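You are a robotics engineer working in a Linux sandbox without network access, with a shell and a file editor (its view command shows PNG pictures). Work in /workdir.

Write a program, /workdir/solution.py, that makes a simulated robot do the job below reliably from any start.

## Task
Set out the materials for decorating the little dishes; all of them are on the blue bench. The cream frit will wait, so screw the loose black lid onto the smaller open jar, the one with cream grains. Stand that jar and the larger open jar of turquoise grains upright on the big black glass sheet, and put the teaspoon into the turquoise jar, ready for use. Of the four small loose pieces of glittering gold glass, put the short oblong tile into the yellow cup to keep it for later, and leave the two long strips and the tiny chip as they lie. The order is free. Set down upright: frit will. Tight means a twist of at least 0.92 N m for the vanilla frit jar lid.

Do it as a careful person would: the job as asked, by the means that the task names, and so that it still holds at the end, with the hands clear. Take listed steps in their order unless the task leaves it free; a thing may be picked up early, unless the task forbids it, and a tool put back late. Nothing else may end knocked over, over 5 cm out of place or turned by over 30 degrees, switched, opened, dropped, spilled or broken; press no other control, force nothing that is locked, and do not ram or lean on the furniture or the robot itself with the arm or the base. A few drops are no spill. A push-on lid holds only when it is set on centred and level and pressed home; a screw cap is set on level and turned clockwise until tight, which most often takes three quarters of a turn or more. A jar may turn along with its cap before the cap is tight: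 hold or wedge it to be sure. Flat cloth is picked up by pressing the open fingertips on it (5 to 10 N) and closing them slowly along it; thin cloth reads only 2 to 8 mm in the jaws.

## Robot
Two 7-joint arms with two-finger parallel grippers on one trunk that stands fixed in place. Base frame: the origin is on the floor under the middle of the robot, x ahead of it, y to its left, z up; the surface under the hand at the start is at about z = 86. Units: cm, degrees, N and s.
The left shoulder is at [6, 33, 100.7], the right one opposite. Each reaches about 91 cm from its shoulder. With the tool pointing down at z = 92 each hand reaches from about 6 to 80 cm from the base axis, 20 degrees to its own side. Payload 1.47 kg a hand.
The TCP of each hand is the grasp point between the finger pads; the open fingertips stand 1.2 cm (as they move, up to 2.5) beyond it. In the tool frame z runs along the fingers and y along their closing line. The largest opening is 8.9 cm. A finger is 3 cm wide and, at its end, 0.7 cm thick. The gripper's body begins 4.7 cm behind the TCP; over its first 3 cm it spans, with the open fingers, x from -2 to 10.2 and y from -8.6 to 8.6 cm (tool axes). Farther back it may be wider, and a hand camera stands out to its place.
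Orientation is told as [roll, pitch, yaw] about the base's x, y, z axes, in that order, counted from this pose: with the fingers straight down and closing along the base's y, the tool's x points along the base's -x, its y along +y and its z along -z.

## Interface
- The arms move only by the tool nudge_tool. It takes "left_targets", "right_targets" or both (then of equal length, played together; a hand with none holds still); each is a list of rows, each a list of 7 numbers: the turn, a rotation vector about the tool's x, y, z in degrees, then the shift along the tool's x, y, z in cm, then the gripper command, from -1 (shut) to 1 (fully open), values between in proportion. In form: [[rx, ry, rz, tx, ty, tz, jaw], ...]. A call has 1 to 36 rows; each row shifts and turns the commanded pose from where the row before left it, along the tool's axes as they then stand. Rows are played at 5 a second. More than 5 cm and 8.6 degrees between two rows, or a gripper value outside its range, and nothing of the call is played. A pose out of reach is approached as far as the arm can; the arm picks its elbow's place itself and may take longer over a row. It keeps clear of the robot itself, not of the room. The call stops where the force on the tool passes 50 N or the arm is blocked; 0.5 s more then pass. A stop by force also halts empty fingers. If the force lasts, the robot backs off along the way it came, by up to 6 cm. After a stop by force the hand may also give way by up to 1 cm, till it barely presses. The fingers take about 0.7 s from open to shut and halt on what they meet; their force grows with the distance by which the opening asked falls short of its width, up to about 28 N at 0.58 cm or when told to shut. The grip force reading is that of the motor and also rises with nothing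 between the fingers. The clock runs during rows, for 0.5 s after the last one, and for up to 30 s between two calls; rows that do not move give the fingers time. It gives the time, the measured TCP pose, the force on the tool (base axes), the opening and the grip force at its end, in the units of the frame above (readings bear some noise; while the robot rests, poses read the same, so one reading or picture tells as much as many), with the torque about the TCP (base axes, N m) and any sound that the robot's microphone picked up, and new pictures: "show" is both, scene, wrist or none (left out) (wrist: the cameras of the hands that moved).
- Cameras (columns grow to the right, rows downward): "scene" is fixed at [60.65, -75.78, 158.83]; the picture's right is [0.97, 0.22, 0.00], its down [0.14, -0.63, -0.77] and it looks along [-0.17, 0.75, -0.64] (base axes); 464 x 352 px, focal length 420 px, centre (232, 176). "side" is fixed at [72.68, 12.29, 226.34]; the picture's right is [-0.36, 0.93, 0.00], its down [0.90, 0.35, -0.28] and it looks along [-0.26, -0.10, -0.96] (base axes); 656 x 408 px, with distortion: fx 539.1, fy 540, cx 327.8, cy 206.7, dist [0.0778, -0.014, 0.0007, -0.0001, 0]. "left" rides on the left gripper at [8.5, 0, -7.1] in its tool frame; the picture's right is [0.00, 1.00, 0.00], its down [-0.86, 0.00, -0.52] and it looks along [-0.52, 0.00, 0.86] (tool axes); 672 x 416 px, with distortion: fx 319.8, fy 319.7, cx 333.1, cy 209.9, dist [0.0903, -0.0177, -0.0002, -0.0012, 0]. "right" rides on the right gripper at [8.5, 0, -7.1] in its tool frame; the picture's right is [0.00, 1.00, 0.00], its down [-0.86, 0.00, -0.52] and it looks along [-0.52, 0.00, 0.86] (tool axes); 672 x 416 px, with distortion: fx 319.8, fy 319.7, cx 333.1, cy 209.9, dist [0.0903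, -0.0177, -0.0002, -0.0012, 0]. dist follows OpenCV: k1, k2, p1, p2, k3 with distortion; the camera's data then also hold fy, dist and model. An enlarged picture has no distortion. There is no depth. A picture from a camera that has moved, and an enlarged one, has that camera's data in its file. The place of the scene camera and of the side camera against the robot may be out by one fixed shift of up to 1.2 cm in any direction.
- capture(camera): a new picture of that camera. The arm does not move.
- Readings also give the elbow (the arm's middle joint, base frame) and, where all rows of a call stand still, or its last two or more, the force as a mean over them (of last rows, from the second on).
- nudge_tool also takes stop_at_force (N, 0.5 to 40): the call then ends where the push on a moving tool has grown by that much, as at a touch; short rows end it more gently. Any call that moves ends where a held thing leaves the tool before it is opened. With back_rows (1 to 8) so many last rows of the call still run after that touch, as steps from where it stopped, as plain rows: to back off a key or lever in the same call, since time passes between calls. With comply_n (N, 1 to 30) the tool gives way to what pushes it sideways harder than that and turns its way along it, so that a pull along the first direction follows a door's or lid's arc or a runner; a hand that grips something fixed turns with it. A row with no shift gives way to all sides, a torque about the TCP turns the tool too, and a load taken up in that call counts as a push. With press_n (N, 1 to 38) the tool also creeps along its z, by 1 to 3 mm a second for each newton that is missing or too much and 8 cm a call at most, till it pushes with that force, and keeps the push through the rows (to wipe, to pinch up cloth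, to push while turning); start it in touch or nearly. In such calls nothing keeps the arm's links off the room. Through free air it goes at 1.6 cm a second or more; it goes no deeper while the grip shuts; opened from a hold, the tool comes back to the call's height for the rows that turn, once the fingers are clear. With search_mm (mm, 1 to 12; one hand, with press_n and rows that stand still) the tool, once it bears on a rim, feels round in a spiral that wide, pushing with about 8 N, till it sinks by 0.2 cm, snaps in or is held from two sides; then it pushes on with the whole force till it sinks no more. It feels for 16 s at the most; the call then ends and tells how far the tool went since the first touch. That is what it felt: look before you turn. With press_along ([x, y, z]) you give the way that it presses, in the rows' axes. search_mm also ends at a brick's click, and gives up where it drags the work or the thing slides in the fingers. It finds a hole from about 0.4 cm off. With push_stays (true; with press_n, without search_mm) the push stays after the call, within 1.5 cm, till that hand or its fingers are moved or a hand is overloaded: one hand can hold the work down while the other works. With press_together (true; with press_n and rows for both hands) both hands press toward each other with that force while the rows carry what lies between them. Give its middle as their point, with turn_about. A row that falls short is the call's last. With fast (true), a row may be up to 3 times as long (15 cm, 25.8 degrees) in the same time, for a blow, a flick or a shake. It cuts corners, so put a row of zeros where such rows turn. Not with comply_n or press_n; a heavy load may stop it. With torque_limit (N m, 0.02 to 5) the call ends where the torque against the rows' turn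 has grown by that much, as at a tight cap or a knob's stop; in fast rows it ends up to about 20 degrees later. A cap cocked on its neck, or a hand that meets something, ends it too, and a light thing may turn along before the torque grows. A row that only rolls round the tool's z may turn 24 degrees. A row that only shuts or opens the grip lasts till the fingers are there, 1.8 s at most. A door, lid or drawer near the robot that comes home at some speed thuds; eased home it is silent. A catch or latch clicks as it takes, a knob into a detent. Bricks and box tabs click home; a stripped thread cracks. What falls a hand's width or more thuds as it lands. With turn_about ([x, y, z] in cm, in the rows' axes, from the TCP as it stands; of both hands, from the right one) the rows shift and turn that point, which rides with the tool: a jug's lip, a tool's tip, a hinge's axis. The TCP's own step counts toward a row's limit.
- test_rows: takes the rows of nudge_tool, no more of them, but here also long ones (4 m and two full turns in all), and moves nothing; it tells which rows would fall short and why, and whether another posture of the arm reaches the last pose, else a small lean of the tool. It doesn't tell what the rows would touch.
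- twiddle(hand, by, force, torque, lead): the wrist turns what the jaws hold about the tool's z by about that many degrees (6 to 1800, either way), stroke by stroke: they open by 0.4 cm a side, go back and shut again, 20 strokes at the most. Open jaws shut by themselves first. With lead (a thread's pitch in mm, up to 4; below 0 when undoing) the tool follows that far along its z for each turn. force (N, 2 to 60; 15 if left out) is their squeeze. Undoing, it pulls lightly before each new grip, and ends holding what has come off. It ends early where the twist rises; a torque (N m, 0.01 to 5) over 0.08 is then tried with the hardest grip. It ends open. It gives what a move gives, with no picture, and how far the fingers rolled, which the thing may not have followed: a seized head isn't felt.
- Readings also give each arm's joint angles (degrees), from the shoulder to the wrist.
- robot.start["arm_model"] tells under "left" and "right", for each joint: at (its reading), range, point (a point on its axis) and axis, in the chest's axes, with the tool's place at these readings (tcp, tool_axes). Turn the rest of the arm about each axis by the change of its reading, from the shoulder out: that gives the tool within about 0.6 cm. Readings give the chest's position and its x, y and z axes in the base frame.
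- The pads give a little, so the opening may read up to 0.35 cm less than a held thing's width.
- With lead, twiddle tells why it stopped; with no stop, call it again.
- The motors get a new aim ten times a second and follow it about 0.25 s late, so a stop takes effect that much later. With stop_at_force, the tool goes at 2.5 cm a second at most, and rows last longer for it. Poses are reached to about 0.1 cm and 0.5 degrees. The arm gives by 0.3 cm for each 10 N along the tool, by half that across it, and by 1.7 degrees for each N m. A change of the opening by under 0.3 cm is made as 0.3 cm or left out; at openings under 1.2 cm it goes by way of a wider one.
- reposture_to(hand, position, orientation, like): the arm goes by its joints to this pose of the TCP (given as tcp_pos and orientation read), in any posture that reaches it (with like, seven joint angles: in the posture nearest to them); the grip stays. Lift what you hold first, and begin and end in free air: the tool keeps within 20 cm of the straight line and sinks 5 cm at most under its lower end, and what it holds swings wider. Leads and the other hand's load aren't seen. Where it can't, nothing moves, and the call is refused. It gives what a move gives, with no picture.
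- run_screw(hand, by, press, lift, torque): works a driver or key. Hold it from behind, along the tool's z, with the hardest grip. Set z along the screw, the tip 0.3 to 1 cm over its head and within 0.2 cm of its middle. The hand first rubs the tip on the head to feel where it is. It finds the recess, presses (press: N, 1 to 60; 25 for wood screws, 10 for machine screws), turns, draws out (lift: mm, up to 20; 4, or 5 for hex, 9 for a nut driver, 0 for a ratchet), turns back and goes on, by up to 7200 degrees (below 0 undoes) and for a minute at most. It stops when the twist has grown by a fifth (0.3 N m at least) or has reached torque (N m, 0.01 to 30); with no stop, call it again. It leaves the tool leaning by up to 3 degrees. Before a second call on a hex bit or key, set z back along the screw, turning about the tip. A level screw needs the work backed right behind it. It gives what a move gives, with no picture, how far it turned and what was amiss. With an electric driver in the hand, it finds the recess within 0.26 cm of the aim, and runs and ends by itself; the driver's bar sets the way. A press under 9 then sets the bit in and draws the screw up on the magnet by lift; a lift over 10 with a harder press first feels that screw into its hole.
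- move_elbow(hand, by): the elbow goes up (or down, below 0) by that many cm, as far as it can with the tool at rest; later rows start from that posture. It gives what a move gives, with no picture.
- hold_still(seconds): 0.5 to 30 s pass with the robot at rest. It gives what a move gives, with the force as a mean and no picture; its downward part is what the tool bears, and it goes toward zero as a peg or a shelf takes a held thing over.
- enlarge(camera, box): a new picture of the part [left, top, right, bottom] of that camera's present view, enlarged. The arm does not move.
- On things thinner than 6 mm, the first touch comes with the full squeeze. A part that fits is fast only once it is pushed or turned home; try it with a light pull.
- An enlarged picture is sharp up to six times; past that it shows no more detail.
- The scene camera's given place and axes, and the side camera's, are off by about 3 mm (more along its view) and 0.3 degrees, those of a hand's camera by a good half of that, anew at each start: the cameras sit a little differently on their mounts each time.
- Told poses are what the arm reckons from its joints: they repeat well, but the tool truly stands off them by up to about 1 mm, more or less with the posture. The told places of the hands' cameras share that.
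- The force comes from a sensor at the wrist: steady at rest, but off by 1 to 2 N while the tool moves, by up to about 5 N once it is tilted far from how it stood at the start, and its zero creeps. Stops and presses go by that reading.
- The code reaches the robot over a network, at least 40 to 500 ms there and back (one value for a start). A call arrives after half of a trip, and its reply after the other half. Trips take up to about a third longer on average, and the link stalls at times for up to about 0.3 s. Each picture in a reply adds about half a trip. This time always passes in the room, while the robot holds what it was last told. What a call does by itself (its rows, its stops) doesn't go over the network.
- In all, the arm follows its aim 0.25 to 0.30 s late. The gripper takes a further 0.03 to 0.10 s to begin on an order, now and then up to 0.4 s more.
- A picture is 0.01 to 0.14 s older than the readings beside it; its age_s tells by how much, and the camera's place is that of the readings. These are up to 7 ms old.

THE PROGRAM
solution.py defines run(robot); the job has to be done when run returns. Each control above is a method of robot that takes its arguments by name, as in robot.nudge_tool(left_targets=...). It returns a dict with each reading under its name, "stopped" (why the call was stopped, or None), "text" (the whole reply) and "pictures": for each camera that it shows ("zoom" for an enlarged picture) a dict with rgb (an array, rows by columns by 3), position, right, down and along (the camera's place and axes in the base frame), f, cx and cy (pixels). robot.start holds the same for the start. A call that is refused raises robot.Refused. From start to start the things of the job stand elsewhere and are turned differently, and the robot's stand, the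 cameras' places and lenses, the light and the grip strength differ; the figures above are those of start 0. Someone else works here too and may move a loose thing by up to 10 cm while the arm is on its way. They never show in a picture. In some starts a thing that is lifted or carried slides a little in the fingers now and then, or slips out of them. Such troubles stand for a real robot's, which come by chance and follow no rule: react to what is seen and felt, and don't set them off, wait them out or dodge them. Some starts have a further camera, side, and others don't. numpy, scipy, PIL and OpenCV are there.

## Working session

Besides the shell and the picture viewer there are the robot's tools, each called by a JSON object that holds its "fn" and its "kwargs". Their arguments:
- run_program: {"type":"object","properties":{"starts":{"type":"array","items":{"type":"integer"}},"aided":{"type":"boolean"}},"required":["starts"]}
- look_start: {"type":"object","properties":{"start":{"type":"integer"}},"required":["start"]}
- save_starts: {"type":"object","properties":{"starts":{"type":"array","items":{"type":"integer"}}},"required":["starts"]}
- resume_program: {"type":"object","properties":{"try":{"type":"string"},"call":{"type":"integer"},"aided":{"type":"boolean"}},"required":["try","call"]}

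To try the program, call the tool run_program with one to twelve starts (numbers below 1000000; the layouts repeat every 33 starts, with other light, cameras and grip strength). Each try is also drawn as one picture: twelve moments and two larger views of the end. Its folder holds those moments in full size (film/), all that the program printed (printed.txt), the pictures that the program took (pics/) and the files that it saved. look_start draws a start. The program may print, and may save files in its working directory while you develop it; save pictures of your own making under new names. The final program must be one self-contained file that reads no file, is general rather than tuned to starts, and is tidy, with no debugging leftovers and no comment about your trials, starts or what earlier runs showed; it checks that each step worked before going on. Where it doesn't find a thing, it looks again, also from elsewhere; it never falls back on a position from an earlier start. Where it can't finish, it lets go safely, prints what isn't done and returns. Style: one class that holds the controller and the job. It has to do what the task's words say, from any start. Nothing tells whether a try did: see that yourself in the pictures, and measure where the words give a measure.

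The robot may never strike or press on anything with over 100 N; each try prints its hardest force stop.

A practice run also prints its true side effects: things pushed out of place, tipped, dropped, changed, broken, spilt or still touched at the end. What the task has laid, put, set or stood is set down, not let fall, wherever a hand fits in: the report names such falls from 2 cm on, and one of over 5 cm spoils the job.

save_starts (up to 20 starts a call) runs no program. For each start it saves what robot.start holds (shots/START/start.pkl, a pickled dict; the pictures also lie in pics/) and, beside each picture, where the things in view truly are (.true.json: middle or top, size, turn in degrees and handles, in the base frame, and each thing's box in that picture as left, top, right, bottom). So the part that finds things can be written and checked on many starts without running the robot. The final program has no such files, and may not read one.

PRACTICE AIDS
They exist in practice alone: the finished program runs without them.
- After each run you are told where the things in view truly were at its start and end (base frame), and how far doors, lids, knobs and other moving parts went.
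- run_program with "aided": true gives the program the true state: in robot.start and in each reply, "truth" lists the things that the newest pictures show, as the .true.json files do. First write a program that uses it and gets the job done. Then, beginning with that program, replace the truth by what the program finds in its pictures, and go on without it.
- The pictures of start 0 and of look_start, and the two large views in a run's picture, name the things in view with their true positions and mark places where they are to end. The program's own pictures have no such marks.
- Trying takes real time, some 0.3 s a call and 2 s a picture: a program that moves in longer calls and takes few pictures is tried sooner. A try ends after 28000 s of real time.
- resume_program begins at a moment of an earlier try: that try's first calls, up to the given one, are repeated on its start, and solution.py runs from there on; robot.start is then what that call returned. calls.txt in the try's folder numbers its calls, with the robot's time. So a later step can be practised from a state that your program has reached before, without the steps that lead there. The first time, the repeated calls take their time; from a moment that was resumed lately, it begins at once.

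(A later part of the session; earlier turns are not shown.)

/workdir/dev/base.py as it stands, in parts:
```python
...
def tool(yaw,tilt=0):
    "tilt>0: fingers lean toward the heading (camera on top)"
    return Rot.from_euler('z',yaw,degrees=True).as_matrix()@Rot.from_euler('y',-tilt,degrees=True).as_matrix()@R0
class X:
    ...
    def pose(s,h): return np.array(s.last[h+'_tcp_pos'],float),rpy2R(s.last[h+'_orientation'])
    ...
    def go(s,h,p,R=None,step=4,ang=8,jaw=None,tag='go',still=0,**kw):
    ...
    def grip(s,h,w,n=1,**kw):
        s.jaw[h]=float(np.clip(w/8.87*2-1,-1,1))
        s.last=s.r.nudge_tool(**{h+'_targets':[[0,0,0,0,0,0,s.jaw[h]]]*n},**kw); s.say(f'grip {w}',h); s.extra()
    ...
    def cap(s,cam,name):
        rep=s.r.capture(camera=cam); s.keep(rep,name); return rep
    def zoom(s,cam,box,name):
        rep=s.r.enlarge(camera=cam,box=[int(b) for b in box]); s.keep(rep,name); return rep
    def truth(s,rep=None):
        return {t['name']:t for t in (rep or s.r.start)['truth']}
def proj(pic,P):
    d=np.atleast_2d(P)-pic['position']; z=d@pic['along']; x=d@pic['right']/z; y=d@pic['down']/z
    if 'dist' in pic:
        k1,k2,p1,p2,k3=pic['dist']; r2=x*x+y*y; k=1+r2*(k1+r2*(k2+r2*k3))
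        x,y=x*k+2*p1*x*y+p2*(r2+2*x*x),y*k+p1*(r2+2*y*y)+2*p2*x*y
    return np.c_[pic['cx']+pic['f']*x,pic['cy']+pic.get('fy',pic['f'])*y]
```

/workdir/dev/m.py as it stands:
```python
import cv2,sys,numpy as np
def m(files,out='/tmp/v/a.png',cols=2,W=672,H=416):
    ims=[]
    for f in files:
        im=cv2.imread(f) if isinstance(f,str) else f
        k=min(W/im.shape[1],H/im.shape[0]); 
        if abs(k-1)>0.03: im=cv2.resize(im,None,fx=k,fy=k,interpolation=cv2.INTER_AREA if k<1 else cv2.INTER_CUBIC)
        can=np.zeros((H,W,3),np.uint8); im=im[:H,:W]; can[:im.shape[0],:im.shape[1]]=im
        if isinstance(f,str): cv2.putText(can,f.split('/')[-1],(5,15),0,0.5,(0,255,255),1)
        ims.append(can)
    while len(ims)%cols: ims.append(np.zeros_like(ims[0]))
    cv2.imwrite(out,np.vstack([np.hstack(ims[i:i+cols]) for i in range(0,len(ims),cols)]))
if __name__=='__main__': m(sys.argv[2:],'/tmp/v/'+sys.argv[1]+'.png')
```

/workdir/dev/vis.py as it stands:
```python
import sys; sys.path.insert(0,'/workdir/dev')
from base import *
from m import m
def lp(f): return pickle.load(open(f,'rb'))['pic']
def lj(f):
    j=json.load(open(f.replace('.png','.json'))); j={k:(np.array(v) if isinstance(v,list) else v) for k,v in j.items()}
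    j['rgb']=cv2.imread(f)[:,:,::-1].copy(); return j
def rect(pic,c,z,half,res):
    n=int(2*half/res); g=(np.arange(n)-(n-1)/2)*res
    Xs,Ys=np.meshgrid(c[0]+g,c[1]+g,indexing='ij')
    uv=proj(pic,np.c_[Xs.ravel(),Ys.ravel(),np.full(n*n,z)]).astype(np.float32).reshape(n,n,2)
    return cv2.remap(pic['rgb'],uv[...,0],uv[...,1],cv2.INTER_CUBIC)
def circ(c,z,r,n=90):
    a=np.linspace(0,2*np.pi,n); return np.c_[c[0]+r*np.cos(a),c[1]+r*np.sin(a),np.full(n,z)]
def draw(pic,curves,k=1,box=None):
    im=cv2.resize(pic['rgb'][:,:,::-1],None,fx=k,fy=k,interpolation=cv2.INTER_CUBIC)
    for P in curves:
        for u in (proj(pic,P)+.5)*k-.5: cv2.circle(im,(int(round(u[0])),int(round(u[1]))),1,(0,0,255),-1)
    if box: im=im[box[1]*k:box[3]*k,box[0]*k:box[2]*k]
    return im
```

```bash
cd /workdir; head -3 runs/005_start1/calls.txt; tail -3 runs/005_start1/calls.txt | cut -c1-200; cat > dev/e4.py <<'E'
def run(robot):
    x=X(robot); x.jaw['left']=-1
    x.grip('left',8.87)
    x.cmd['left']=x.pose('left')
    x.go('left',x.cmd['left'][0]+[0,0,12]); x.go('left',[40,30,112],tool(100))
    def st(cam='right',keys=('turq','teas')):
        rep=robot.capture(camera=cam); T=x.truth(rep)
        print('   ',[(k,T[k]['centre'],T[k]['yaw'],T[k]['tilt'],T[k]['foot_top_z']) for k in T if k.startswith(keys)])
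    def zm(c,name,h=32):
        u=proj(sc,np.array(c,float))[0]; x.zoom('scene',[u[0]-h*1.3,u[1]-h,u[0]+h*1.3,u[1]+h],name)
    sc=robot.capture(camera='scene')['pictures']['scene']
    j=np.array([40.7,-19.1,0])
    x.go('right',j+[0,0,108],tool(-90))
    x.go('right',j+[0,0,96.2],step=2,still=3)
    x.grip('right',0,n=3)
    x.go('right',j+[0,0,97.7],step=0.5,still=4); st()
    zm(j+[0,0,94],'a')
    x.go('right',[58.5,-12,97.7],step=1.5,still=3)
    x.go('right',[58.5,-12,95.5],step=0.15,stop_at_force=5,tag='touch')
    x.grip('right',8.87,n=2)
    x.go('right',[58.5,-12,110],step=2); st()
    # spoon
    yaw=136; d=np.array([np.cos(np.radians(yaw)),np.sin(np.radians(yaw)),0]); c=np.array([38.2,-33.1,86])
    tilt=30; R=tool(yaw-180,-tilt)
    x.grip('right',3.0)
    corner=R@np.array([-1.5,0,2.45])
    g=c-d*5.6; p=g-corner
    x.go('right',[p[0],p[1],110],tool(yaw-180)); x.go('right',p+[0,0,2],R,step=3)
    x.go('right',p-[0,0,1],R,step=0.15,stop_at_force=4,tag='touch')
    x.go('right',x.cmd['right'][0]+[0,0,0.1],R)
    st(); zm(g+[0,0,2],'b',40)
    x.grip('right',0,n=3)
    x.go('right',x.cmd['right'][0]+[0,0,3],R,step=1,still=4); st(); zm(g+[0,0,4],'c',40)
    x.go('right',[42,-25,110],R,step=3)
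    # spoon leaning 20 deg from the vertical, bowl toward heading
    R2=tool(-90,40)
    x.go('right',[50,-20,115],R2,step=3); st()
E
cat dev/base.py dev/kin.py dev/e4.py > solution.py
```

```text
1 3.1 s nudge_tool
2 6.3 s nudge_tool
3 9.4 s nudge_tool
60 90.9 s capture
61 94.2 s nudge_tool
62 94.4 s capture
```

```bash
cd /workdir; python3 - <<'E'
s=open('dev/e4.py').read()
s=s[:s.index("    # spoon leaning")]+'''
    R2=tool(-40,55)
    x.go('right',[50,-20,115],R2,step=3); st()
    tipT=R.T@(c+d*7+[0,0,1.0]-p); print('tip in tool',tipT)
    q=np.array([58.5,-12,99])-R2@tipT
    x.go('right',q,R2,step=3,still=3); st(); zm([58.5,-12,100],'d',50)
    x.go('right',q-[0,0,5],R2,step=0.4,stop_at_force=3,tag='touch'); st()
    if not x.last['stopped']:
        x.go('right',q-[0,0,13],R2,step=0.2,stop_at_force=3,tag='touch'); st()
    zm([58.5,-12,95],'e',50)
'''
open('dev/e4.py','w').write(s)
E
cat dev/base.py dev/kin.py dev/e4.py > solution.py
```

```text
(no output)
```

{"fn": "resume_program", "kwargs": {"try": "005_start1", "call": 62, "aided": true}}

```text
start 1: the program ran to its end; ended at 159 s after 38 calls; force stops 0; side effects: none; picture: runs/006_start1/film.png
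truly, at the start (base frame, cm): dichroic glass tile middle [66.3, 13.7, 86.4], turned -123.0 degrees; frit cup middle [38.6, 40.0, 88.8], turned 88.0 degrees; vanilla frit jar middle [35.0, 3.8, 90.5], turned -54.0 degrees; big black glass sheet middle [66.4, -0.7, 86.1], turned -90.0 degrees; turquoise frit jar middle [40.7, -19.1, 91.5], turned 102.0 degrees; teaspoon middle [38.2, -33.1, 86.7], turned 136.0 degrees; vanilla frit jar lid middle [41.0, 14.0, 86.8], turned -90.0 degrees
truly, at the end (base frame, cm): dichroic glass tile middle [66.3, 13.7, 86.4], turned -123.0 degrees; frit cup middle [38.6, 40.0, 88.8], turned 88.0 degrees; vanilla frit jar middle [35.6, 3.2, 90.5], turned 95.0 degrees; big black glass sheet middle [66.4, -0.7, 86.1], turned -90.0 degrees; turquoise frit jar middle [58.6, -12.0, 91.8], turned 103.0 degrees; teaspoon middle [38.2, -33.1, 86.7], turned 135.0 degrees; big white glass sheet middle [77.6, -12.9, 86.4], turned -90.0 degrees; white glass square middle [58.5, -33.5, 86.1], turned -88.0 degrees; vanilla frit jar lid middle [35.6, 3.2, 94.6], turned 153.0 degrees; small dichroic glass chip middle [66.3, 11.7, 86.4], turned 166.0 degrees; wide dichroic glass strip middle [63.5, 12.9, 86.4], turned 129.0 degrees; thin dichroic glass strip middle [67.5, 11.5, 86.4], turned 45.0 degrees; clear glass square middle [58.5, -45.5, 86.1], turned -93.0 degrees; narrow glue brush middle [92.5, 0.1, 86.4], turned -92.0 degrees; fused black glass blank middle [96.5, -19.5, 86.3], turned -86.0 degrees; long clear glass sheet middle [85.9, 20.7, 86.4], turned 53.0 degrees
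=[0.1,30.2,-43.8] F=[0.3,-0.1,0.5] M=[0.0,0.05,0.02] w=2.96 g=0.0 q=[30,9,-47,122,20,80,-162] stop=stopped in row 16 (right hand): the force on the tool changed by as much as was asked; the commanded pose now 
go [ 42.11 -36.92  89.02] t=132.4 right p=[42.09,-36.9,89.04] o=[0.1,30.1,-43.8] F=[0.3,-0.1,-0.1] M=[0.02,0.04,0.0] w=2.96 g=0.1 q=[30,9,-47,122,20,80,-162] stop=None
    [('turquoise frit jar', [58.6, -12.0, 91.8], 103.0, 0, [86.3, 97.3]), ('teaspoon', [38.2, -33.1, 86.7], 136.0, 0, [86.0, 87.4])]
grip 0 t=134.8 right p=[42.13,-36.94,89.11] o=[0.2,30.1,-43.8] F=[0.5,-0.4,2.6] M=[0.03,0.04,0.0] w=0.0 g=21.9 q=[30,9,-47,122,20,80,-162] stop=None
go [ 42.11 -36.92  92.02] t=135.9 right p=[42.1,-36.91,91.29] o=[0.2,30.1,-43.8] F=[0.2,-0.3,-0.1] M=[0.04,0.05,0.0] w=0.0 g=22.4 q=[30,6,-47,120,18,83,-160] stop=stopped in row 3 (right hand): the held thing left the tool; the commanded pose is now the measured one
    [('turquoise frit jar', [58.6, -12.0, 91.8], 103.0, 0, [86.3, 97.3]), ('teaspoon', [38.2, -33.1, 86.7], 135.0, 0, [86.0, 87.4])]
go [ 42 -25 110] t=139.1 right p=[41.98,-24.95,109.98] o=[0.1,30.1,-43.8] F=[0.2,-0.1,0.1] M=[0.0,0.02,0.0] w=0.0 g=22.8 q=[37,-6,-36,101,18,104,-134] stop=None
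go [ 50 -20 115] t=142.1 right p=[50.04,-19.97,114.96] o=[-0.2,-55.1,-39.6] F=[-0.3,0.3,0.0] M=[-0.03,-0.04,-0.01] w=0.0 g=23.0 q=[41,-18,-1,121,-57,74,-84] stop=None
    [('turquoise frit jar', [58.6, -12.0, 91.8], 103.0, 0, [86.3, 97.3]), ('teaspoon', [38.2, -33.1, 86.7], 135.0, 0, [86.0, 87.4])]
tip in tool [9.91192009e+00 6.05678082e-15 7.88397460e+00]
go [ 57.91 -11.5  111.64] t=144.8 right p=[57.88,-11.48,111.6] o=[-0.1,-55.0,-39.6] F=[-0.6,0.3,-0.1] M=[-0.03,-0.07,0.02] w=0.0 g=22.7 q=[40,5,1,102,-58,73,-81] stop=None
    [('turquoise frit jar', [58.6, -12.0, 91.8], 103.0, 0, [86.3, 97.3]), ('teaspoon', [38.2, -33.1, 86.7], 135.0, 0, [86.0, 87.4])]
touch [ 57.91 -11.5  106.64] t=148.8 right p=[57.87,-11.43,106.55] o=[-0.2,-55.0,-39.6] F=[-0.4,0.4,0.3] M=[-0.02,-0.03,0.0] w=0.0 g=22.8 q=[40,7,1,107,-60,69,-75] stop=None
    [('turquoise frit jar', [58.6, -12.0, 91.8], 103.0, 0, [86.3, 97.3]), ('teaspoon', [38.2, -33.1, 86.7], 135.0, 0, [86.0, 87.4])]
touch [ 57.91 -11.5   98.64] t=158.7 right p=[57.83,-11.43,98.8] o=[-0.2,-55.0,-39.6] F=[-0.4,0.2,-0.1] M=[-0.01,-0.06,0.02] w=0.0 g=22.9 q=[40,11,1,113,-64,64,-65] stop=None
    [('turquoise frit jar', [58.6, -12.0, 91.8], 103.0, 0, [86.3, 97.3]), ('teaspoon', [38.2, -33.1, 86.7], 135.0, 0, [86.0, 87.4])]
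```

```bash
cd /workdir; R=runs/006_start1; head -22 $R/printed.txt | cut -c1-200; ls $R/pics | grep png | tr '\n' ' '; python3 - <<'E'
import sys; sys.path.insert(0,'/workdir/dev')
from vis import *
import glob
R='/workdir/runs/006_start1/'
rs=sorted(glob.glob(R+'pics/*right.png'))
m([lp(R+n+'_zoom.pkl')['rgb'][:,:,::-1] for n in 'abce']+[rs[-7],rs[-5]])
E
```

```text
grip 8.87 t=96.8 left p=[35.41,3.23,94.25] o=[-1.4,-0.4,26.3] F=[0.1,-0.1,0.1] M=[0.02,0.04,-0.01] w=8.88 g=0.0 q=[81,-11,-34,131,-7,57,-102] stop=None
go [ 35.41   3.23 106.25] t=98.3 left p=[35.08,3.46,104.06] o=[0.1,-0.3,25.7] F=[0.0,0.2,0.4] M=[-0.02,0.01,-0.03] w=8.88 g=0.0 q=[80,-15,-30,118,-8,75,-102] stop=None
go [ 40  30 112] t=101.1 left p=[40.06,30.04,110.36] o=[0.8,-1.6,99.5] F=[0.3,-0.4,0.1] M=[0.06,0.07,0.0] w=8.88 g=0.0 q=[52,-32,-33,118,-18,91,-57] stop=None
go [ 40.7 -19.1 108. ] t=103.7 right p=[40.75,-18.96,108.02] o=[-0.1,-0.3,-89.8] F=[0.5,0.1,0.3] M=[0.0,0.07,0.01] w=8.88 g=0.0 q=[43,-21,-17,118,-6,82,-62] stop=None
go [ 40.7 -19.1  96.2] t=106.2 right p=[40.71,-19.07,96.11] o=[0.1,-0.1,-90.1] F=[0.0,0.0,0.1] M=[0.0,-0.01,0.01] w=8.88 g=0.0 q=[44,-19,-20,136,-7,62,-62] stop=None
grip 0 t=107.8 right p=[40.72,-19.07,96.13] o=[0.1,0.0,-90.1] F=[0.0,0.1,0.4] M=[-0.02,-0.01,0.0] w=7.22 g=27.4 q=[44,-19,-20,136,-7,62,-62] stop=None
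go [ 40.7 -19.1  97.7] t=109.9 right p=[40.74,-19.06,97.65] o=[0.1,-0.1,-90.1] F=[0.3,0.2,-4.7] M=[-0.04,0.05,0.01] w=7.22 g=27.8 q=[44,-20,-20,134,-7,65,-62] stop=None
    [('turquoise frit jar', [40.7, -19.1, 93.0], 102.0, 0, [87.5, 98.5]), ('teaspoon', [38.2, -33.1, 86.7], 136.0, 0, [86.0, 87.4])]
go [ 58.5 -12.   97.7] t=114.6 right p=[58.56,-11.94,97.65] o=[0.1,-0.1,-90.1] F=[0.2,0.1,-4.5] M=[-0.03,0.02,0.01] w=7.03 g=23.6 q=[39,19,-21,92,7,70,-73] stop=None
touch [ 58.5 -12.   95.5] t=117.4 right p=[58.59,-11.97,96.65] o=[0.1,-0.1,-90.1] F=[0.7,0.1,-2.1] M=[-0.01,0.05,-0.01] w=7.03 g=23.3 q=[39,20,-21,93,7,69,-73] stop=stopped in row 11 (right hand): the
grip 8.87 t=118.8 right p=[58.59,-11.97,96.65] o=[0.1,-0.1,-90.1] F=[0.3,0.2,0.0] M=[-0.03,0.04,0.01] w=8.88 g=0.0 q=[39,20,-21,93,7,69,-73] stop=None
go [ 58.5 -12.  110. ] t=121.0 right p=[58.45,-11.97,109.94] o=[0.0,-0.1,-90.2] F=[0.3,0.4,0.0] M=[-0.05,0.04,0.01] w=8.88 g=0.0 q=[36,20,-20,70,7,91,-72] stop=None
    [('turquoise frit jar', [58.6, -12.0, 91.8], 103.0, 0, [86.3, 97.3]), ('teaspoon', [38.2, -33.1, 86.7], 136.0, 0, [86.0, 87.4])]
grip 3.0 t=122.8 right p=[58.45,-11.98,109.98] o=[0.1,-0.1,-90.2] F=[0.0,0.3,0.2] M=[-0.04,0.0,0.01] w=2.96 g=0.1 q=[36,20,-20,70,7,91,-72] stop=None
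go [ 42.18 -36.94 110.  ] t=125.3 right p=[42.15,-36.92,109.98] o=[-0.1,0.1,-44.0] F=[0.0,0.1,0.2] M=[-0.03,0.01,0.0] w=2.96 g=0.0 q=[32,-26,-29,116,-12,87,-130] stop=None
go [ 42.18 -36.94  90.87] t=127.5 right p=[42.14,-36.96,90.89] o=[0.1,30.2,-43.8] F=[0.4,-0.4,-0.1] M=[0.05,0.06,0.01] w=2.96 g=0.1 q=[31,7,-47,120,18,83,-161] stop=None
touch [ 42.18 -36.94  87.87] t=131.4 right p=[42.11,-36.92,88.92] o=[0.1,30.2,-43.8] F=[0.3,-0.1,0.5] M=[0.0,0.05,0.02] w=2.96 g=0.0 q=[30,9,-47,122,20,80,-162] stop=stopped in row 16 (right hand): th
go [ 42.11 -36.92  89.02] t=132.4 right p=[42.09,-36.9,89.04] o=[0.1,30.1,-43.8] F=[0.3,-0.1,-0.1] M=[0.02,0.04,0.0] w=2.96 g=0.1 q=[30,9,-47,122,20,80,-162] stop=None
    [('turquoise frit jar', [58.6, -12.0, 91.8], 103.0, 0, [86.3, 97.3]), ('teaspoon', [38.2, -33.1, 86.7], 136.0, 0, [86.0, 87.4])]
grip 0 t=134.8 right p=[42.13,-36.94,89.11] o=[0.2,30.1,-43.8] F=[0.5,-0.4,2.6] M=[0.03,0.04,0.0] w=0.0 g=21.9 q=[30,9,-47,122,20,80,-162] stop=None
go [ 42.11 -36.92  92.02] t=135.9 right p=[42.1,-36.91,91.29] o=[0.2,30.1,-43.8] F=[0.2,-0.3,-0.1] M=[0.04,0.05,0.0] w=0.0 g=22.4 q=[30,6,-47,120,18,83,-160] stop=stopped in row 3 (right hand): the he
    [('turquoise frit jar', [58.6, -12.0, 91.8], 103.0, 0, [86.3, 97.3]), ('teaspoon', [38.2, -33.1, 86.7], 135.0, 0, [86.0, 87.4])]
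080_left.png 085_scene.png 091_right.png 092_zoom.png 099_right.png 106_right.png 107_zoom.png 111_right.png 112_zoom.png 116_right.png 118_right.png 119_zoom.png 121_right.png 125_right.png 126_zoom.png 
```

View /tmp/v/a.png

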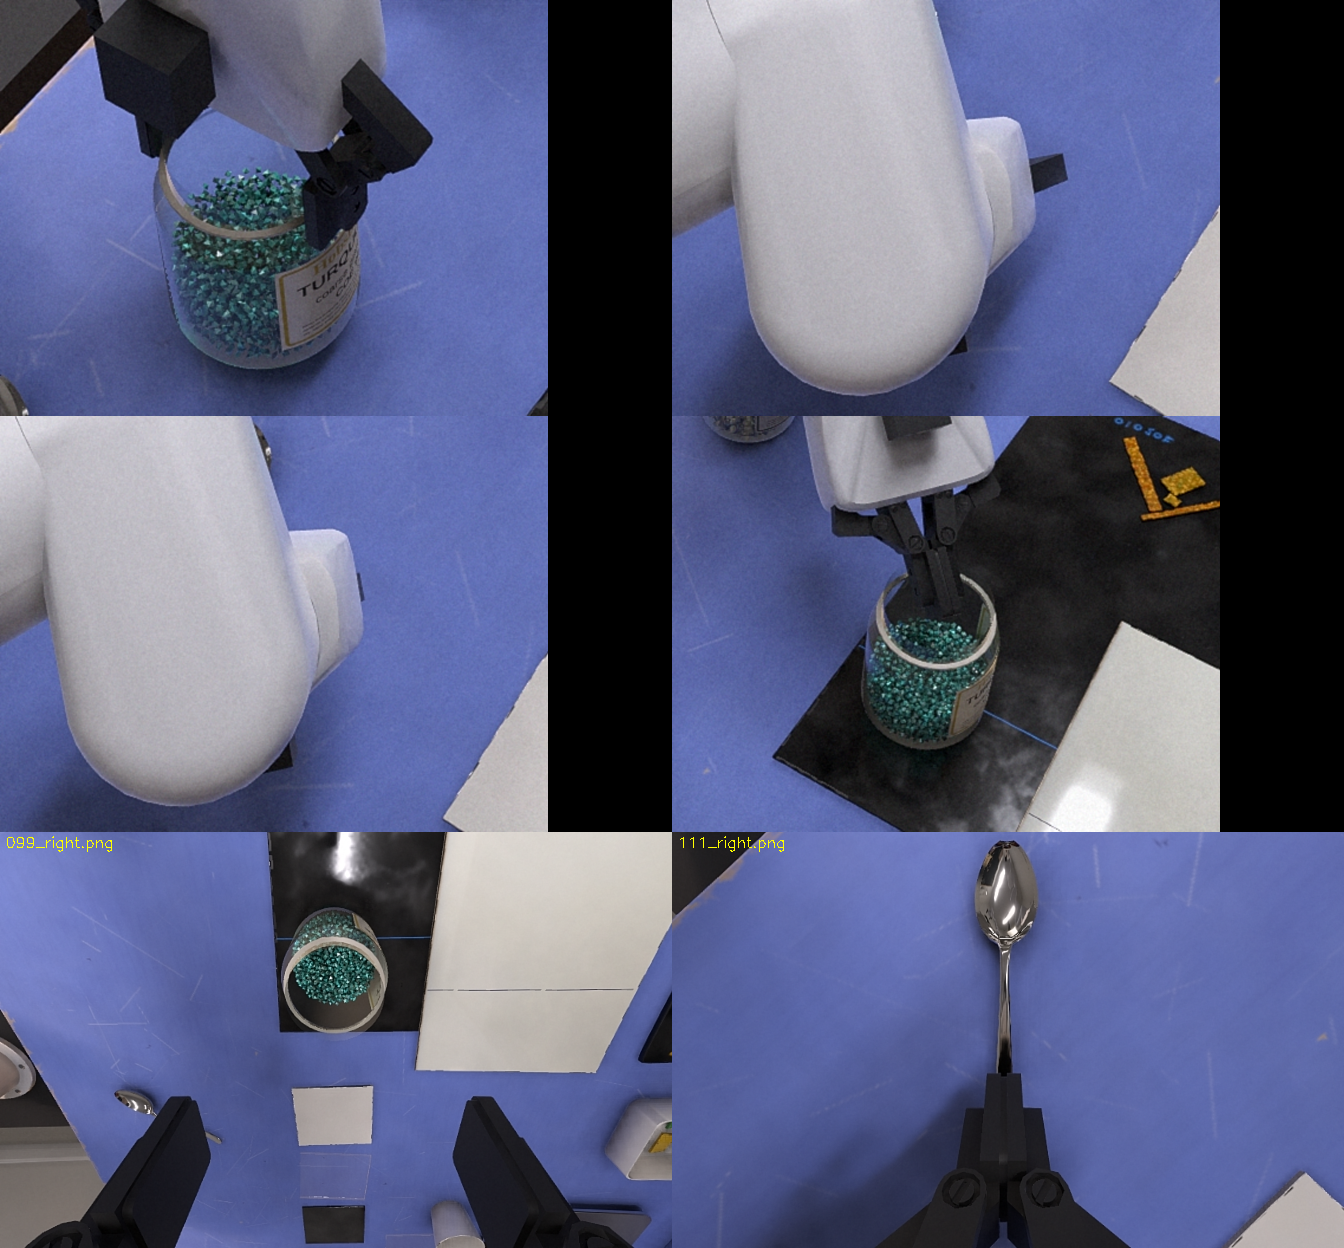

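```bash
cd /workdir; sed -n '63,84p' runs/006_start1/calls.txt | tr '\n' ';'; cat > dev/e5.py <<'E'
def aim(head,lean=0): return tool(head+180,-lean)
def run(robot):
    x=X(robot)
    def st(cam='right',keys=('turq','teas')):
        rep=robot.capture(camera=cam); T=x.truth(rep)
        print('   ',[(k,T[k]['centre'],T[k]['yaw'],T[k]['tilt'],T[k]['foot_top_z']) for k in T if k.startswith(keys)]); return rep
    def zm(c,name,h=32):
        u=proj(sc,np.array(c,float))[0]; x.zoom('scene',[u[0]-h*1.3,u[1]-h,u[0]+h*1.3,u[1]+h],name)
    sc=robot.capture(camera='scene')['pictures']['scene']
    yaw=136; d=np.array([np.cos(np.radians(yaw)),np.sin(np.radians(yaw)),0]); c=np.array([38.2,-33.1,86])
    nrm=np.array([-d[1],d[0],0])*-1
    x.grip('right',8.87)
    R=aim(46,-25); x.go('right',c+nrm*9+[0,0,18],aim(46)); x.go('right',c+nrm*8+[0,0,5],R); x.cap('right','prof')
    x.go('right',c+[0,0,18],aim(46))
    R=aim(yaw,30)
    x.grip('right',2.5)
    corner=R@np.array([-1.5,0,2.45])
    g=c-d*3.6; p=g-corner
    x.go('right',[p[0],p[1],104],aim(yaw)); x.go('right',p+[0,0,1.2],R,step=3)
    x.go('right',p-[0,0,1],R,step=0.15,stop_at_force=3,tag='touch')
    st()
    x.grip('right',0,n=3)
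    st()
    x.go('right',x.cmd['right'][0]+[0,0,3],R,step=1,still=4); st()
    x.go('right',[42,-25,110],R,step=3)
    R2=aim(140,-55)
    x.go('right',[50,-20,115],R2,step=3); st()
    tipT=R.T@(c+d*7+[0,0,1.0]-p); print('tip in tool',tipT)
    q=np.array([58.5,-12,99])-R2@tipT
    x.go('right',q,R2,step=3,still=3); st(); zm([58.5,-12,100],'d',50)
    x.go('right',q-[0,0,4],R2,step=0.4,stop_at_force=2,tag='touch'); st()
    if not x.last['stopped']:
        x.go('right',q-[0,0,13],R2,step=0.2,stop_at_force=2,tag='touch'); st()
    zm([58.5,-12,95],'e',50)
E
cat dev/base.py dev/kin.py dev/e5.py > solution.py
```

```text
63 96.8 s nudge_tool;64 98.3 s nudge_tool;65 101.1 s nudge_tool;66 101.3 s capture;67 103.7 s nudge_tool;68 106.2 s nudge_tool;69 107.8 s nudge_tool;70 109.9 s nudge_tool;71 110.2 s capture;72 110.5 s enlarge;73 114.6 s nudge_tool;74 117.4 s nudge_tool;75 118.8 s nudge_tool;76 121.0 s nudge_tool;77 121.3 s capture;78 122.8 s nudge_tool;79 125.3 s nudge_tool;80 127.5 s nudge_tool;81 131.4 s nudge_tool;82 132.4 s nudge_tool;83 132.6 s capture;84 132.9 s enlarge;
```

{"fn": "resume_program", "kwargs": {"try": "006_start1", "call": 77, "aided": true}}

```text
start 1: the program ran to its end; ended at 165 s after 26 calls; force stops 0; side effects: frit spoon is still touched; picture: runs/007_start1/film.png
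truly, at the start (base frame, cm): dichroic glass tile middle [66.3, 13.7, 86.4], turned -123.0 degrees; frit cup middle [38.6, 40.0, 88.8], turned 88.0 degrees; vanilla frit jar middle [35.0, 3.8, 90.5], turned -54.0 degrees; big black glass sheet middle [66.4, -0.7, 86.1], turned -90.0 degrees; turquoise frit jar middle [40.7, -19.1, 91.5], turned 102.0 degrees; teaspoon middle [38.2, -33.1, 86.7], turned 136.0 degrees; vanilla frit jar lid middle [41.0, 14.0, 86.8], turned -90.0 degrees
truly, at the end (base frame, cm): dichroic glass tile middle [66.3, 13.7, 86.4], turned -123.0 degrees; frit cup middle [38.6, 40.0, 88.8], turned 88.0 degrees; vanilla frit jar middle [35.6, 3.2, 90.5], turned 95.0 degrees; big black glass sheet middle [66.4, -0.7, 86.1], turned -90.0 degrees; turquoise frit jar middle [58.6, -12.0, 91.8], turned 103.0 degrees; teaspoon middle [59.1, -12.5, 95.2], turned 139.0 degrees; big white glass sheet middle [77.6, -12.9, 86.4], turned -90.0 degrees; white glass square middle [58.5, -33.5, 86.1], turned -88.0 degrees; vanilla frit jar lid middle [35.6, 3.2, 94.6], turned 153.0 degrees; small dichroic glass chip middle [66.3, 11.7, 86.4], turned 166.0 degrees; wide dichroic glass strip middle [63.5, 12.9, 86.4], turned 129.0 degrees; thin dichroic glass strip middle [67.5, 11.5, 86.4], turned 45.0 degrees; clear glass square middle [58.5, -45.5, 86.1], turned -93.0 degrees; narrow glue brush middle [92.5, 0.1, 86.4], turned -92.0 degrees; fused black glass blank middle [96.5, -19.5, 86.3], turned -86.0 degrees; long clear glass sheet middle [85.9, 20.7, 86.4], turned 53.0 degrees
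0,30.3,-44.0] F=[0.3,-0.4,0.4] M=[0.03,0.05,0.0] w=2.44 g=0.2 q=[86,-29,-94,126,-10,76,-134] stop=stopped in row 10 (right hand): the force on the tool changed by as much as was asked; the commanded pose now 
    [('turquoise frit jar', [58.6, -12.0, 91.8], 103.0, 0, [86.3, 97.3]), ('teaspoon', [38.2, -33.1, 86.7], 136.0, 0, [86.0, 87.4])]
grip 0 t=141.1 right p=[40.73,-35.53,88.92] o=[0.0,30.3,-44.0] F=[0.4,-0.5,0.1] M=[0.05,0.07,0.0] w=0.81 g=27.6 q=[86,-29,-94,126,-10,76,-134] stop=None
    [('turquoise frit jar', [58.6, -12.0, 91.8], 103.0, 0, [86.3, 97.3]), ('teaspoon', [38.2, -33.1, 86.7], 136.0, 1, [86.0, 87.4])]
go [ 40.73 -35.53  91.91] t=143.7 right p=[40.76,-35.59,91.9] o=[0.1,30.0,-44.0] F=[0.2,-0.2,-0.4] M=[0.02,0.05,0.0] w=0.81 g=28.4 q=[81,-28,-88,124,-8,80,-133] stop=None
    [('turquoise frit jar', [58.6, -12.0, 91.8], 103.0, 0, [86.3, 97.3]), ('teaspoon', [38.2, -33.2, 89.7], 136.0, 1, [88.9, 90.4])]
go [ 42 -25 110] t=146.3 right p=[42.0,-24.97,109.96] o=[0.1,30.0,-44.0] F=[0.0,-0.3,-0.5] M=[0.04,0.02,-0.02] w=0.81 g=27.9 q=[84,-22,-71,102,5,101,-118] stop=None
go [ 50 -20 115] t=149.2 right p=[49.99,-19.97,114.99] o=[0.3,-55.3,-40.3] F=[-0.4,0.1,-0.1] M=[0.01,-0.03,0.02] w=0.81 g=28.4 q=[66,-19,-21,121,-63,81,-81] stop=None
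    [('turquoise frit jar', [58.6, -12.0, 91.8], 103.0, 0, [86.3, 97.3]), ('teaspoon', [51.4, -21.2, 111.3], 135.0, 86, [104.3, 118.3])]
tip in tool [ 8.17986928e+00 -6.00045391e-15  6.88397460e+00]
go [ 57.77 -11.39 109.65] t=152.0 right p=[57.73,-11.31,109.63] o=[0.3,-55.1,-40.2] F=[-0.4,0.0,0.0] M=[0.02,-0.03,0.03] w=0.81 g=28.4 q=[64,6,-24,105,-56,70,-79] stop=None
    [('turquoise frit jar', [58.6, -12.0, 91.8], 103.0, 0, [86.3, 97.3]), ('teaspoon', [59.2, -12.6, 106.1], 139.0, 86, [99.1, 113.1])]
touch [ 57.77 -11.39 105.65] t=155.4 right p=[57.72,-11.28,105.65] o=[0.2,-55.1,-40.1] F=[-0.4,0.1,0.0] M=[0.01,-0.02,0.02] w=0.81 g=27.2 q=[63,8,-24,108,-58,66,-74] stop=None
    [('turquoise frit jar', [58.6, -12.0, 91.8], 103.0, 0, [86.3, 97.3]), ('teaspoon', [59.2, -12.6, 102.1], 139.0, 86, [95.1, 109.1])]
touch [ 57.77 -11.39  96.65] t=164.0 right p=[57.63,-11.2,98.76] o=[0.3,-55.1,-40.1] F=[-0.5,0.2,1.1] M=[0.03,-0.01,0.03] w=0.81 g=27.5 q=[66,12,-27,114,-59,60,-67] stop=stopped in row 36 (right hand): the force on the tool changed by as much as was asked; the commanded pose now 
    [('turquoise frit jar', [58.6, -12.0, 91.8], 103.0, 0, [86.3, 97.3]), ('teaspoon', [59.1, -12.5, 95.2], 139.0, 86, [88.2, 102.2])]
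```

```bash
cd /workdir; R=runs/007_start1; grep -v "^go" $R/printed.txt | cut -c1-200; ls $R/pics | grep png | tr '\n' ' '; python3 - <<'E'
import sys; sys.path.insert(0,'/workdir/dev')
from vis import *
import glob
R='/workdir/runs/007_start1/'
rs=sorted(glob.glob(R+'pics/*right.png'))
m([lp(R+'prof_right.pkl')['rgb'][:,:,::-1],rs[3],rs[5],rs[-1]]+[lp(R+n+'_zoom.pkl')['rgb'][:,:,::-1] for n in 'de'])
E
```

```text
grip 8.87 t=122.9 right p=[58.45,-11.98,109.97] o=[0.1,-0.1,-90.2] F=[0.0,0.4,0.2] M=[-0.06,0.01,0.01] w=8.88 g=0.1 q=[36,20,-20,70,7,91,-72] stop=None
grip 2.5 t=131.4 right p=[38.33,-33.18,103.99] o=[-0.3,-0.2,-133.9] F=[0.1,-0.1,0.3] M=[0.02,0.02,0.0] w=2.44 g=0.0 q=[32,-34,-25,132,-14,80,-32] stop=None
touch [ 40.74 -35.55  87.87] t=139.2 right p=[40.73,-35.53,88.91] o=[0.0,30.3,-44.0] F=[0.3,-0.4,0.4] M=[0.03,0.05,0.0] w=2.44 g=0.2 q=[86,-29,-94,126,-10,76,-134] stop=stopped in row 10 (right hand):
    [('turquoise frit jar', [58.6, -12.0, 91.8], 103.0, 0, [86.3, 97.3]), ('teaspoon', [38.2, -33.1, 86.7], 136.0, 0, [86.0, 87.4])]
grip 0 t=141.1 right p=[40.73,-35.53,88.92] o=[0.0,30.3,-44.0] F=[0.4,-0.5,0.1] M=[0.05,0.07,0.0] w=0.81 g=27.6 q=[86,-29,-94,126,-10,76,-134] stop=None
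    [('turquoise frit jar', [58.6, -12.0, 91.8], 103.0, 0, [86.3, 97.3]), ('teaspoon', [38.2, -33.1, 86.7], 136.0, 1, [86.0, 87.4])]
    [('turquoise frit jar', [58.6, -12.0, 91.8], 103.0, 0, [86.3, 97.3]), ('teaspoon', [38.2, -33.2, 89.7], 136.0, 1, [88.9, 90.4])]
    [('turquoise frit jar', [58.6, -12.0, 91.8], 103.0, 0, [86.3, 97.3]), ('teaspoon', [51.4, -21.2, 111.3], 135.0, 86, [104.3, 118.3])]
tip in tool [ 8.17986928e+00 -6.00045391e-15  6.88397460e+00]
    [('turquoise frit jar', [58.6, -12.0, 91.8], 103.0, 0, [86.3, 97.3]), ('teaspoon', [59.2, -12.6, 106.1], 139.0, 86, [99.1, 113.1])]
touch [ 57.77 -11.39 105.65] t=155.4 right p=[57.72,-11.28,105.65] o=[0.2,-55.1,-40.1] F=[-0.4,0.1,0.0] M=[0.01,-0.02,0.02] w=0.81 g=27.2 q=[63,8,-24,108,-58,66,-74] stop=None
    [('turquoise frit jar', [58.6, -12.0, 91.8], 103.0, 0, [86.3, 97.3]), ('teaspoon', [59.2, -12.6, 102.1], 139.0, 86, [95.1, 109.1])]
touch [ 57.77 -11.39  96.65] t=164.0 right p=[57.63,-11.2,98.76] o=[0.3,-55.1,-40.1] F=[-0.5,0.2,1.1] M=[0.03,-0.01,0.03] w=0.81 g=27.5 q=[66,12,-27,114,-59,60,-67] stop=stopped in row 36 (right hand)
    [('turquoise frit jar', [58.6, -12.0, 91.8], 103.0, 0, [86.3, 97.3]), ('teaspoon', [59.1, -12.5, 95.2], 139.0, 86, [88.2, 102.2])]
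101_right.png 102_scene.png 106_right.png 114_right.png 116_right.png 118_right.png 122_right.png 125_right.png 126_zoom.png 128_right.png 131_right.png 132_zoom.png 
```

View /tmp/v/a.png

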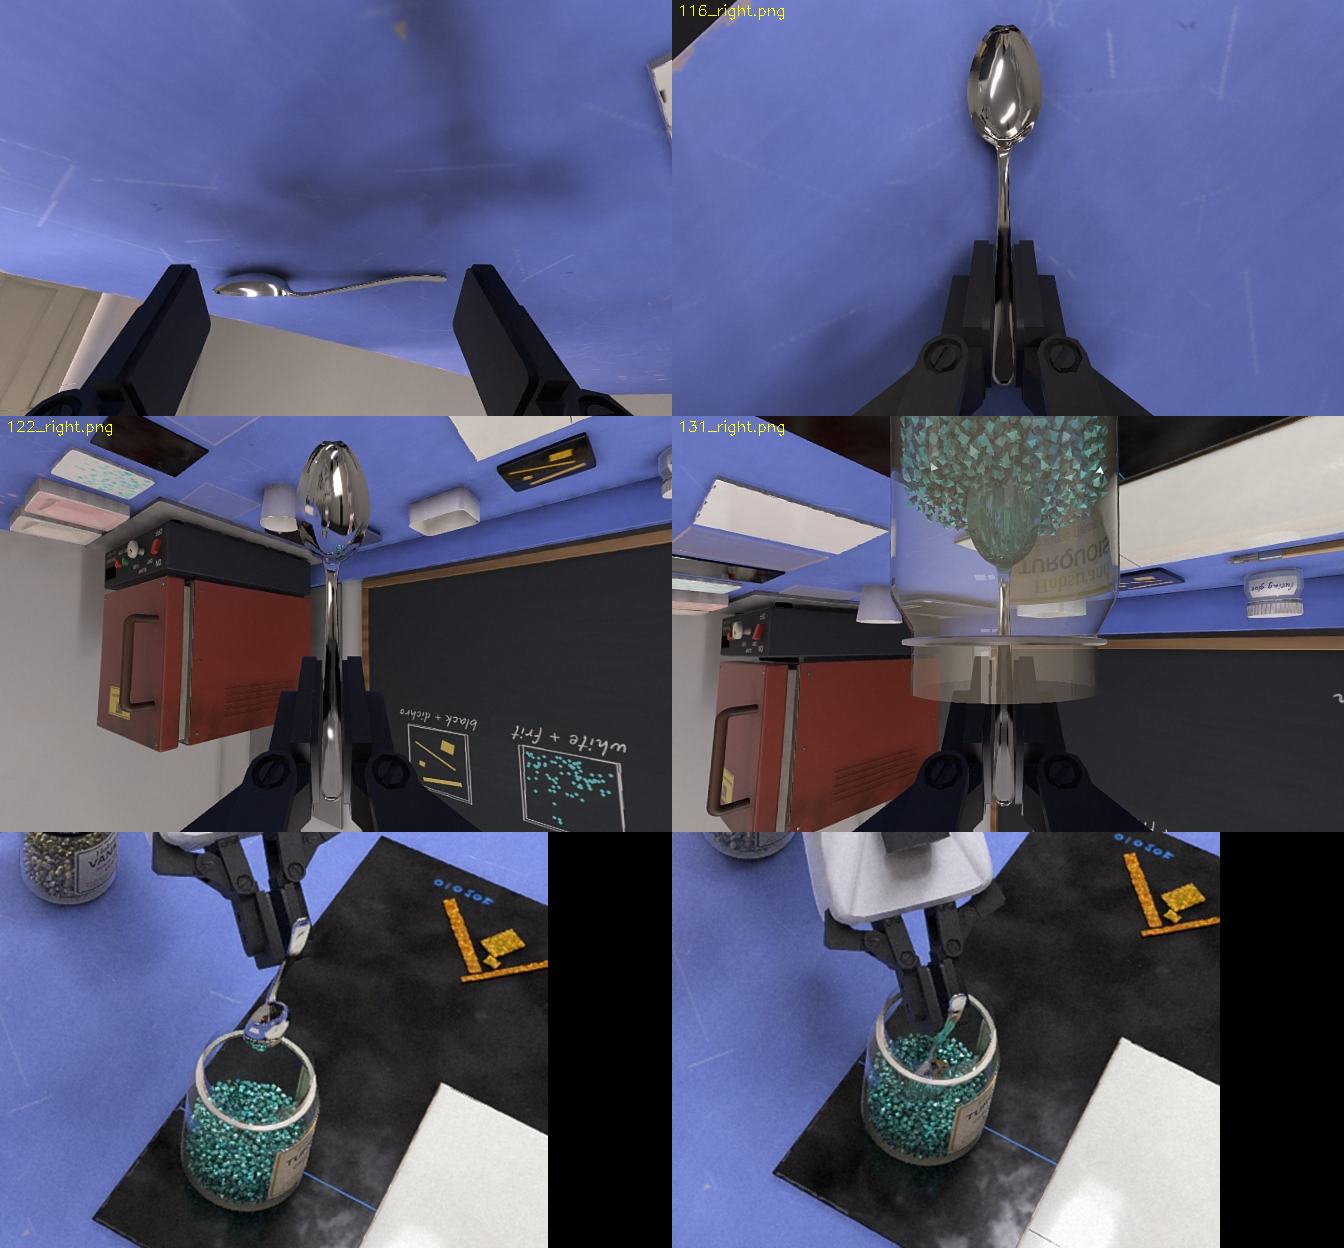

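```bash
cd /workdir; tail -1 runs/007_start1/calls.txt; cat > dev/e6.py <<'E'
def aim(head,lean=0): return tool(head+180,-lean)
def run(robot):
    x=X(robot); x.jaw['right']=-1
    def st(cam='right',keys=('turq','teas')):
        rep=robot.capture(camera=cam); T=x.truth(rep)
        print('   ',[(k,T[k]['centre'],T[k]['yaw'],T[k]['tilt'],T[k]['foot_top_z']) for k in T if k.startswith(keys)]); return rep
    def zm(c,name,h=32):
        u=proj(sc,np.array(c,float))[0]; x.zoom('scene',[max(0,u[0]-h*1.3),u[1]-h,u[0]+h*1.3,u[1]+h],name)
    sc=robot.capture(camera='scene')['pictures']['scene']
    R=aim(140,-42); hd=np.array([np.cos(np.radians(140)),np.sin(np.radians(140)),0])
    c=np.array([58.6,-12,0])
    x.go('right',c+hd*0.6+[0,0,101],R,step=1,ang=4)
    x.go('right',c+hd*0.45+[0,0,96],R,step=0.2,stop_at_force=2,tag='touch'); st()
    x.grip('right',1.6,n=2); st()
    x.go('right',x.cmd['right'][0]-R[:,2]*8,R,step=1); st()
    x.go('right',[45,-20,110],aim(90,0),jaw=1); st()
    zm([58.5,-12,95],'e',50)
    for dip in (20,10,5,0):
        x.go('right',[42,-12,99],aim(90,90-dip),step=3)
        x.go('right',[42,-12,95],step=1,stop_at_force=5)
        x.go('right',[42,-12,88],step=0.3,stop_at_force=4,tag='touch%d'%dip)
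        if dip in(20,0): zm([42,-24,92],'h%d'%dip,90)
    x.go('right',[42,-12,99],step=3)
    x.go('left',[42,15,104],aim(-90,30)); x.cap('left','hand1')
    x.go('left',[52,10,112],aim(-90,0)); 
    x.go('right',[42,-5,104],aim(60,90),step=3)
    x.go('left',[55,0,115],aim(-60,10)); x.cap('left','hand2')
E
cat dev/base.py dev/kin.py dev/e6.py > solution.py
```

```text
103 164.5 s enlarge
```

```bash
cd /workdir; python3 - <<'E'
s=open('dev/e6.py').read()
s=s[:s.index("    x.go('left',[42,15,104]")]
open('dev/e6.py','w').write(s)
E
cat dev/base.py dev/kin.py dev/e6.py > solution.py
```

```text
(no output)
```

{"fn": "resume_program", "kwargs": {"try": "007_start1", "call": 103, "aided": true}}

```text
start 1: the program ran to its end; ended at 215 s after 26 calls; force stops 0; side effects: none; picture: runs/008_start1/film.png
truly, at the start (base frame, cm): dichroic glass tile middle [66.3, 13.7, 86.4], turned -123.0 degrees; frit cup middle [38.6, 40.0, 88.8], turned 88.0 degrees; vanilla frit jar middle [35.0, 3.8, 90.5], turned -54.0 degrees; big black glass sheet middle [66.4, -0.7, 86.1], turned -90.0 degrees; turquoise frit jar middle [40.7, -19.1, 91.5], turned 102.0 degrees; teaspoon middle [38.2, -33.1, 86.7], turned 136.0 degrees; vanilla frit jar lid middle [41.0, 14.0, 86.8], turned -90.0 degrees
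truly, at the end (base frame, cm): dichroic glass tile middle [66.3, 13.7, 86.4], turned -123.0 degrees; frit cup middle [38.6, 40.0, 88.8], turned 88.0 degrees; vanilla frit jar middle [35.6, 3.2, 90.5], turned 95.0 degrees; big black glass sheet middle [66.4, -0.7, 86.1], turned -90.0 degrees; turquoise frit jar middle [58.6, -12.0, 91.8], turned 103.0 degrees; teaspoon middle [59.4, -12.9, 94.6], turned 138.0 degrees; vanilla frit jar lid middle [35.6, 3.2, 94.6], turned 153.0 degrees; white glass square middle [58.5, -33.5, 86.1], turned -88.0 degrees; wide dichroic glass strip middle [63.5, 12.9, 86.4], turned 129.0 degrees; small dichroic glass chip middle [66.3, 11.7, 86.4], turned 166.0 degrees; thin dichroic glass strip middle [67.5, 11.5, 86.4], turned 45.0 degrees; big white glass sheet middle [77.6, -12.9, 86.4], turned -90.0 degrees; clear glass square middle [58.5, -45.5, 86.1], turned -93.0 degrees
.9,-89.7] F=[0.1,-0.3,-0.2] M=[0.01,0.0,0.02] w=8.88 g=0.1 q=[81,-44,-73,147,43,42,-113] stop=None
go [ 42 -12  95] t=183.4 right p=[42.02,-12.03,94.96] o=[0.4,69.9,-89.7] F=[0.2,-0.4,-0.2] M=[0.04,0.01,0.03] w=8.88 g=0.0 q=[87,-44,-81,148,44,39,-119] stop=None
touch20 [ 42 -12  88] t=189.1 right p=[42.09,-12.03,88.32] o=[0.4,69.7,-89.7] F=[0.2,-0.3,-0.2] M=[0.03,0.01,0.05] w=8.88 g=0.1 q=[99,-48,-96,148,43,32,-128] stop=stopped in row 24 (right hand): the force on the tool changed by as much as was asked; the commanded pose now 
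go [ 42 -12  99] t=191.0 right p=[42.05,-12.15,99.07] o=[0.1,80.0,-89.9] F=[0.5,-0.6,-0.3] M=[0.03,0.01,0.07] w=8.88 g=0.1 q=[86,-52,-81,148,45,42,-120] stop=None
go [ 42 -12  95] t=193.4 right p=[41.97,-12.06,95.09] o=[0.2,80.2,-89.7] F=[0.1,-0.2,-0.2] M=[0.01,0.0,0.03] w=8.88 g=0.0 q=[91,-53,-89,148,46,40,-126] stop=None
touch10 [ 42 -12  88] t=197.9 right p=[41.94,-12.06,90.04] o=[0.1,80.1,-89.8] F=[0.3,0.0,-0.2] M=[0.01,0.0,0.05] w=8.88 g=0.0 q=[97,-57,-99,148,43,37,-132] stop=stopped in row 19 (right hand): the force on the tool changed by as much as was asked; the commanded pose now 
go [ 42 -12  99] t=199.4 right p=[41.96,-12.02,99.07] o=[0.4,85.1,-89.8] F=[0.3,-0.2,0.1] M=[-0.03,0.0,0.05] w=8.88 g=0.1 q=[88,-57,-85,148,46,41,-124] stop=None
go [ 42 -12  95] t=201.8 right p=[42.01,-11.98,94.94] o=[0.3,85.3,-89.9] F=[0.3,-0.1,-0.1] M=[-0.01,0.0,0.04] w=8.88 g=0.1 q=[92,-58,-93,148,46,40,-130] stop=None
touch5 [ 42 -12  88] t=205.8 right p=[42.03,-11.95,90.81] o=[0.3,85.2,-89.9] F=[0.0,-0.1,-0.1] M=[0.0,0.0,0.0] w=8.88 g=0.0 q=[97,-61,-101,147,44,38,-134] stop=stopped in row 17 (right hand): the force on the tool changed by as much as was asked; the commanded pose now 
go [ 42 -12  99] t=207.2 right p=[42.02,-12.03,99.0] o=[-48.4,89.8,-138.4] F=[0.3,-0.6,-0.4] M=[0.02,0.0,0.04] w=8.88 g=0.0 q=[89,-60,-88,148,47,42,-127] stop=None
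go [ 42 -12  95] t=209.6 right p=[42.0,-11.94,94.99] o=[-91.3,89.9,178.7] F=[0.1,-0.3,-0.1] M=[-0.01,0.0,0.03] w=8.88 g=0.1 q=[94,-62,-96,147,46,42,-132] stop=None
touch0 [ 42 -12  88] t=213.2 right p=[41.98,-11.93,91.5] o=[-49.2,89.8,-139.2] F=[0.2,-0.5,0.4] M=[-0.04,-0.01,0.02] w=8.88 g=0.0 q=[97,-64,-102,146,44,40,-136] stop=stopped in row 14 (right hand): the force on the tool changed by as much as was asked; the commanded pose now 
go [ 42 -12  99] t=214.9 right p=[42.02,-12.12,99.0] o=[-43.7,89.8,-133.7] F=[0.2,-0.3,0.1] M=[-0.03,-0.01,0.04] w=8.88 g=0.1 q=[89,-60,-88,148,47,42,-126] stop=None
```

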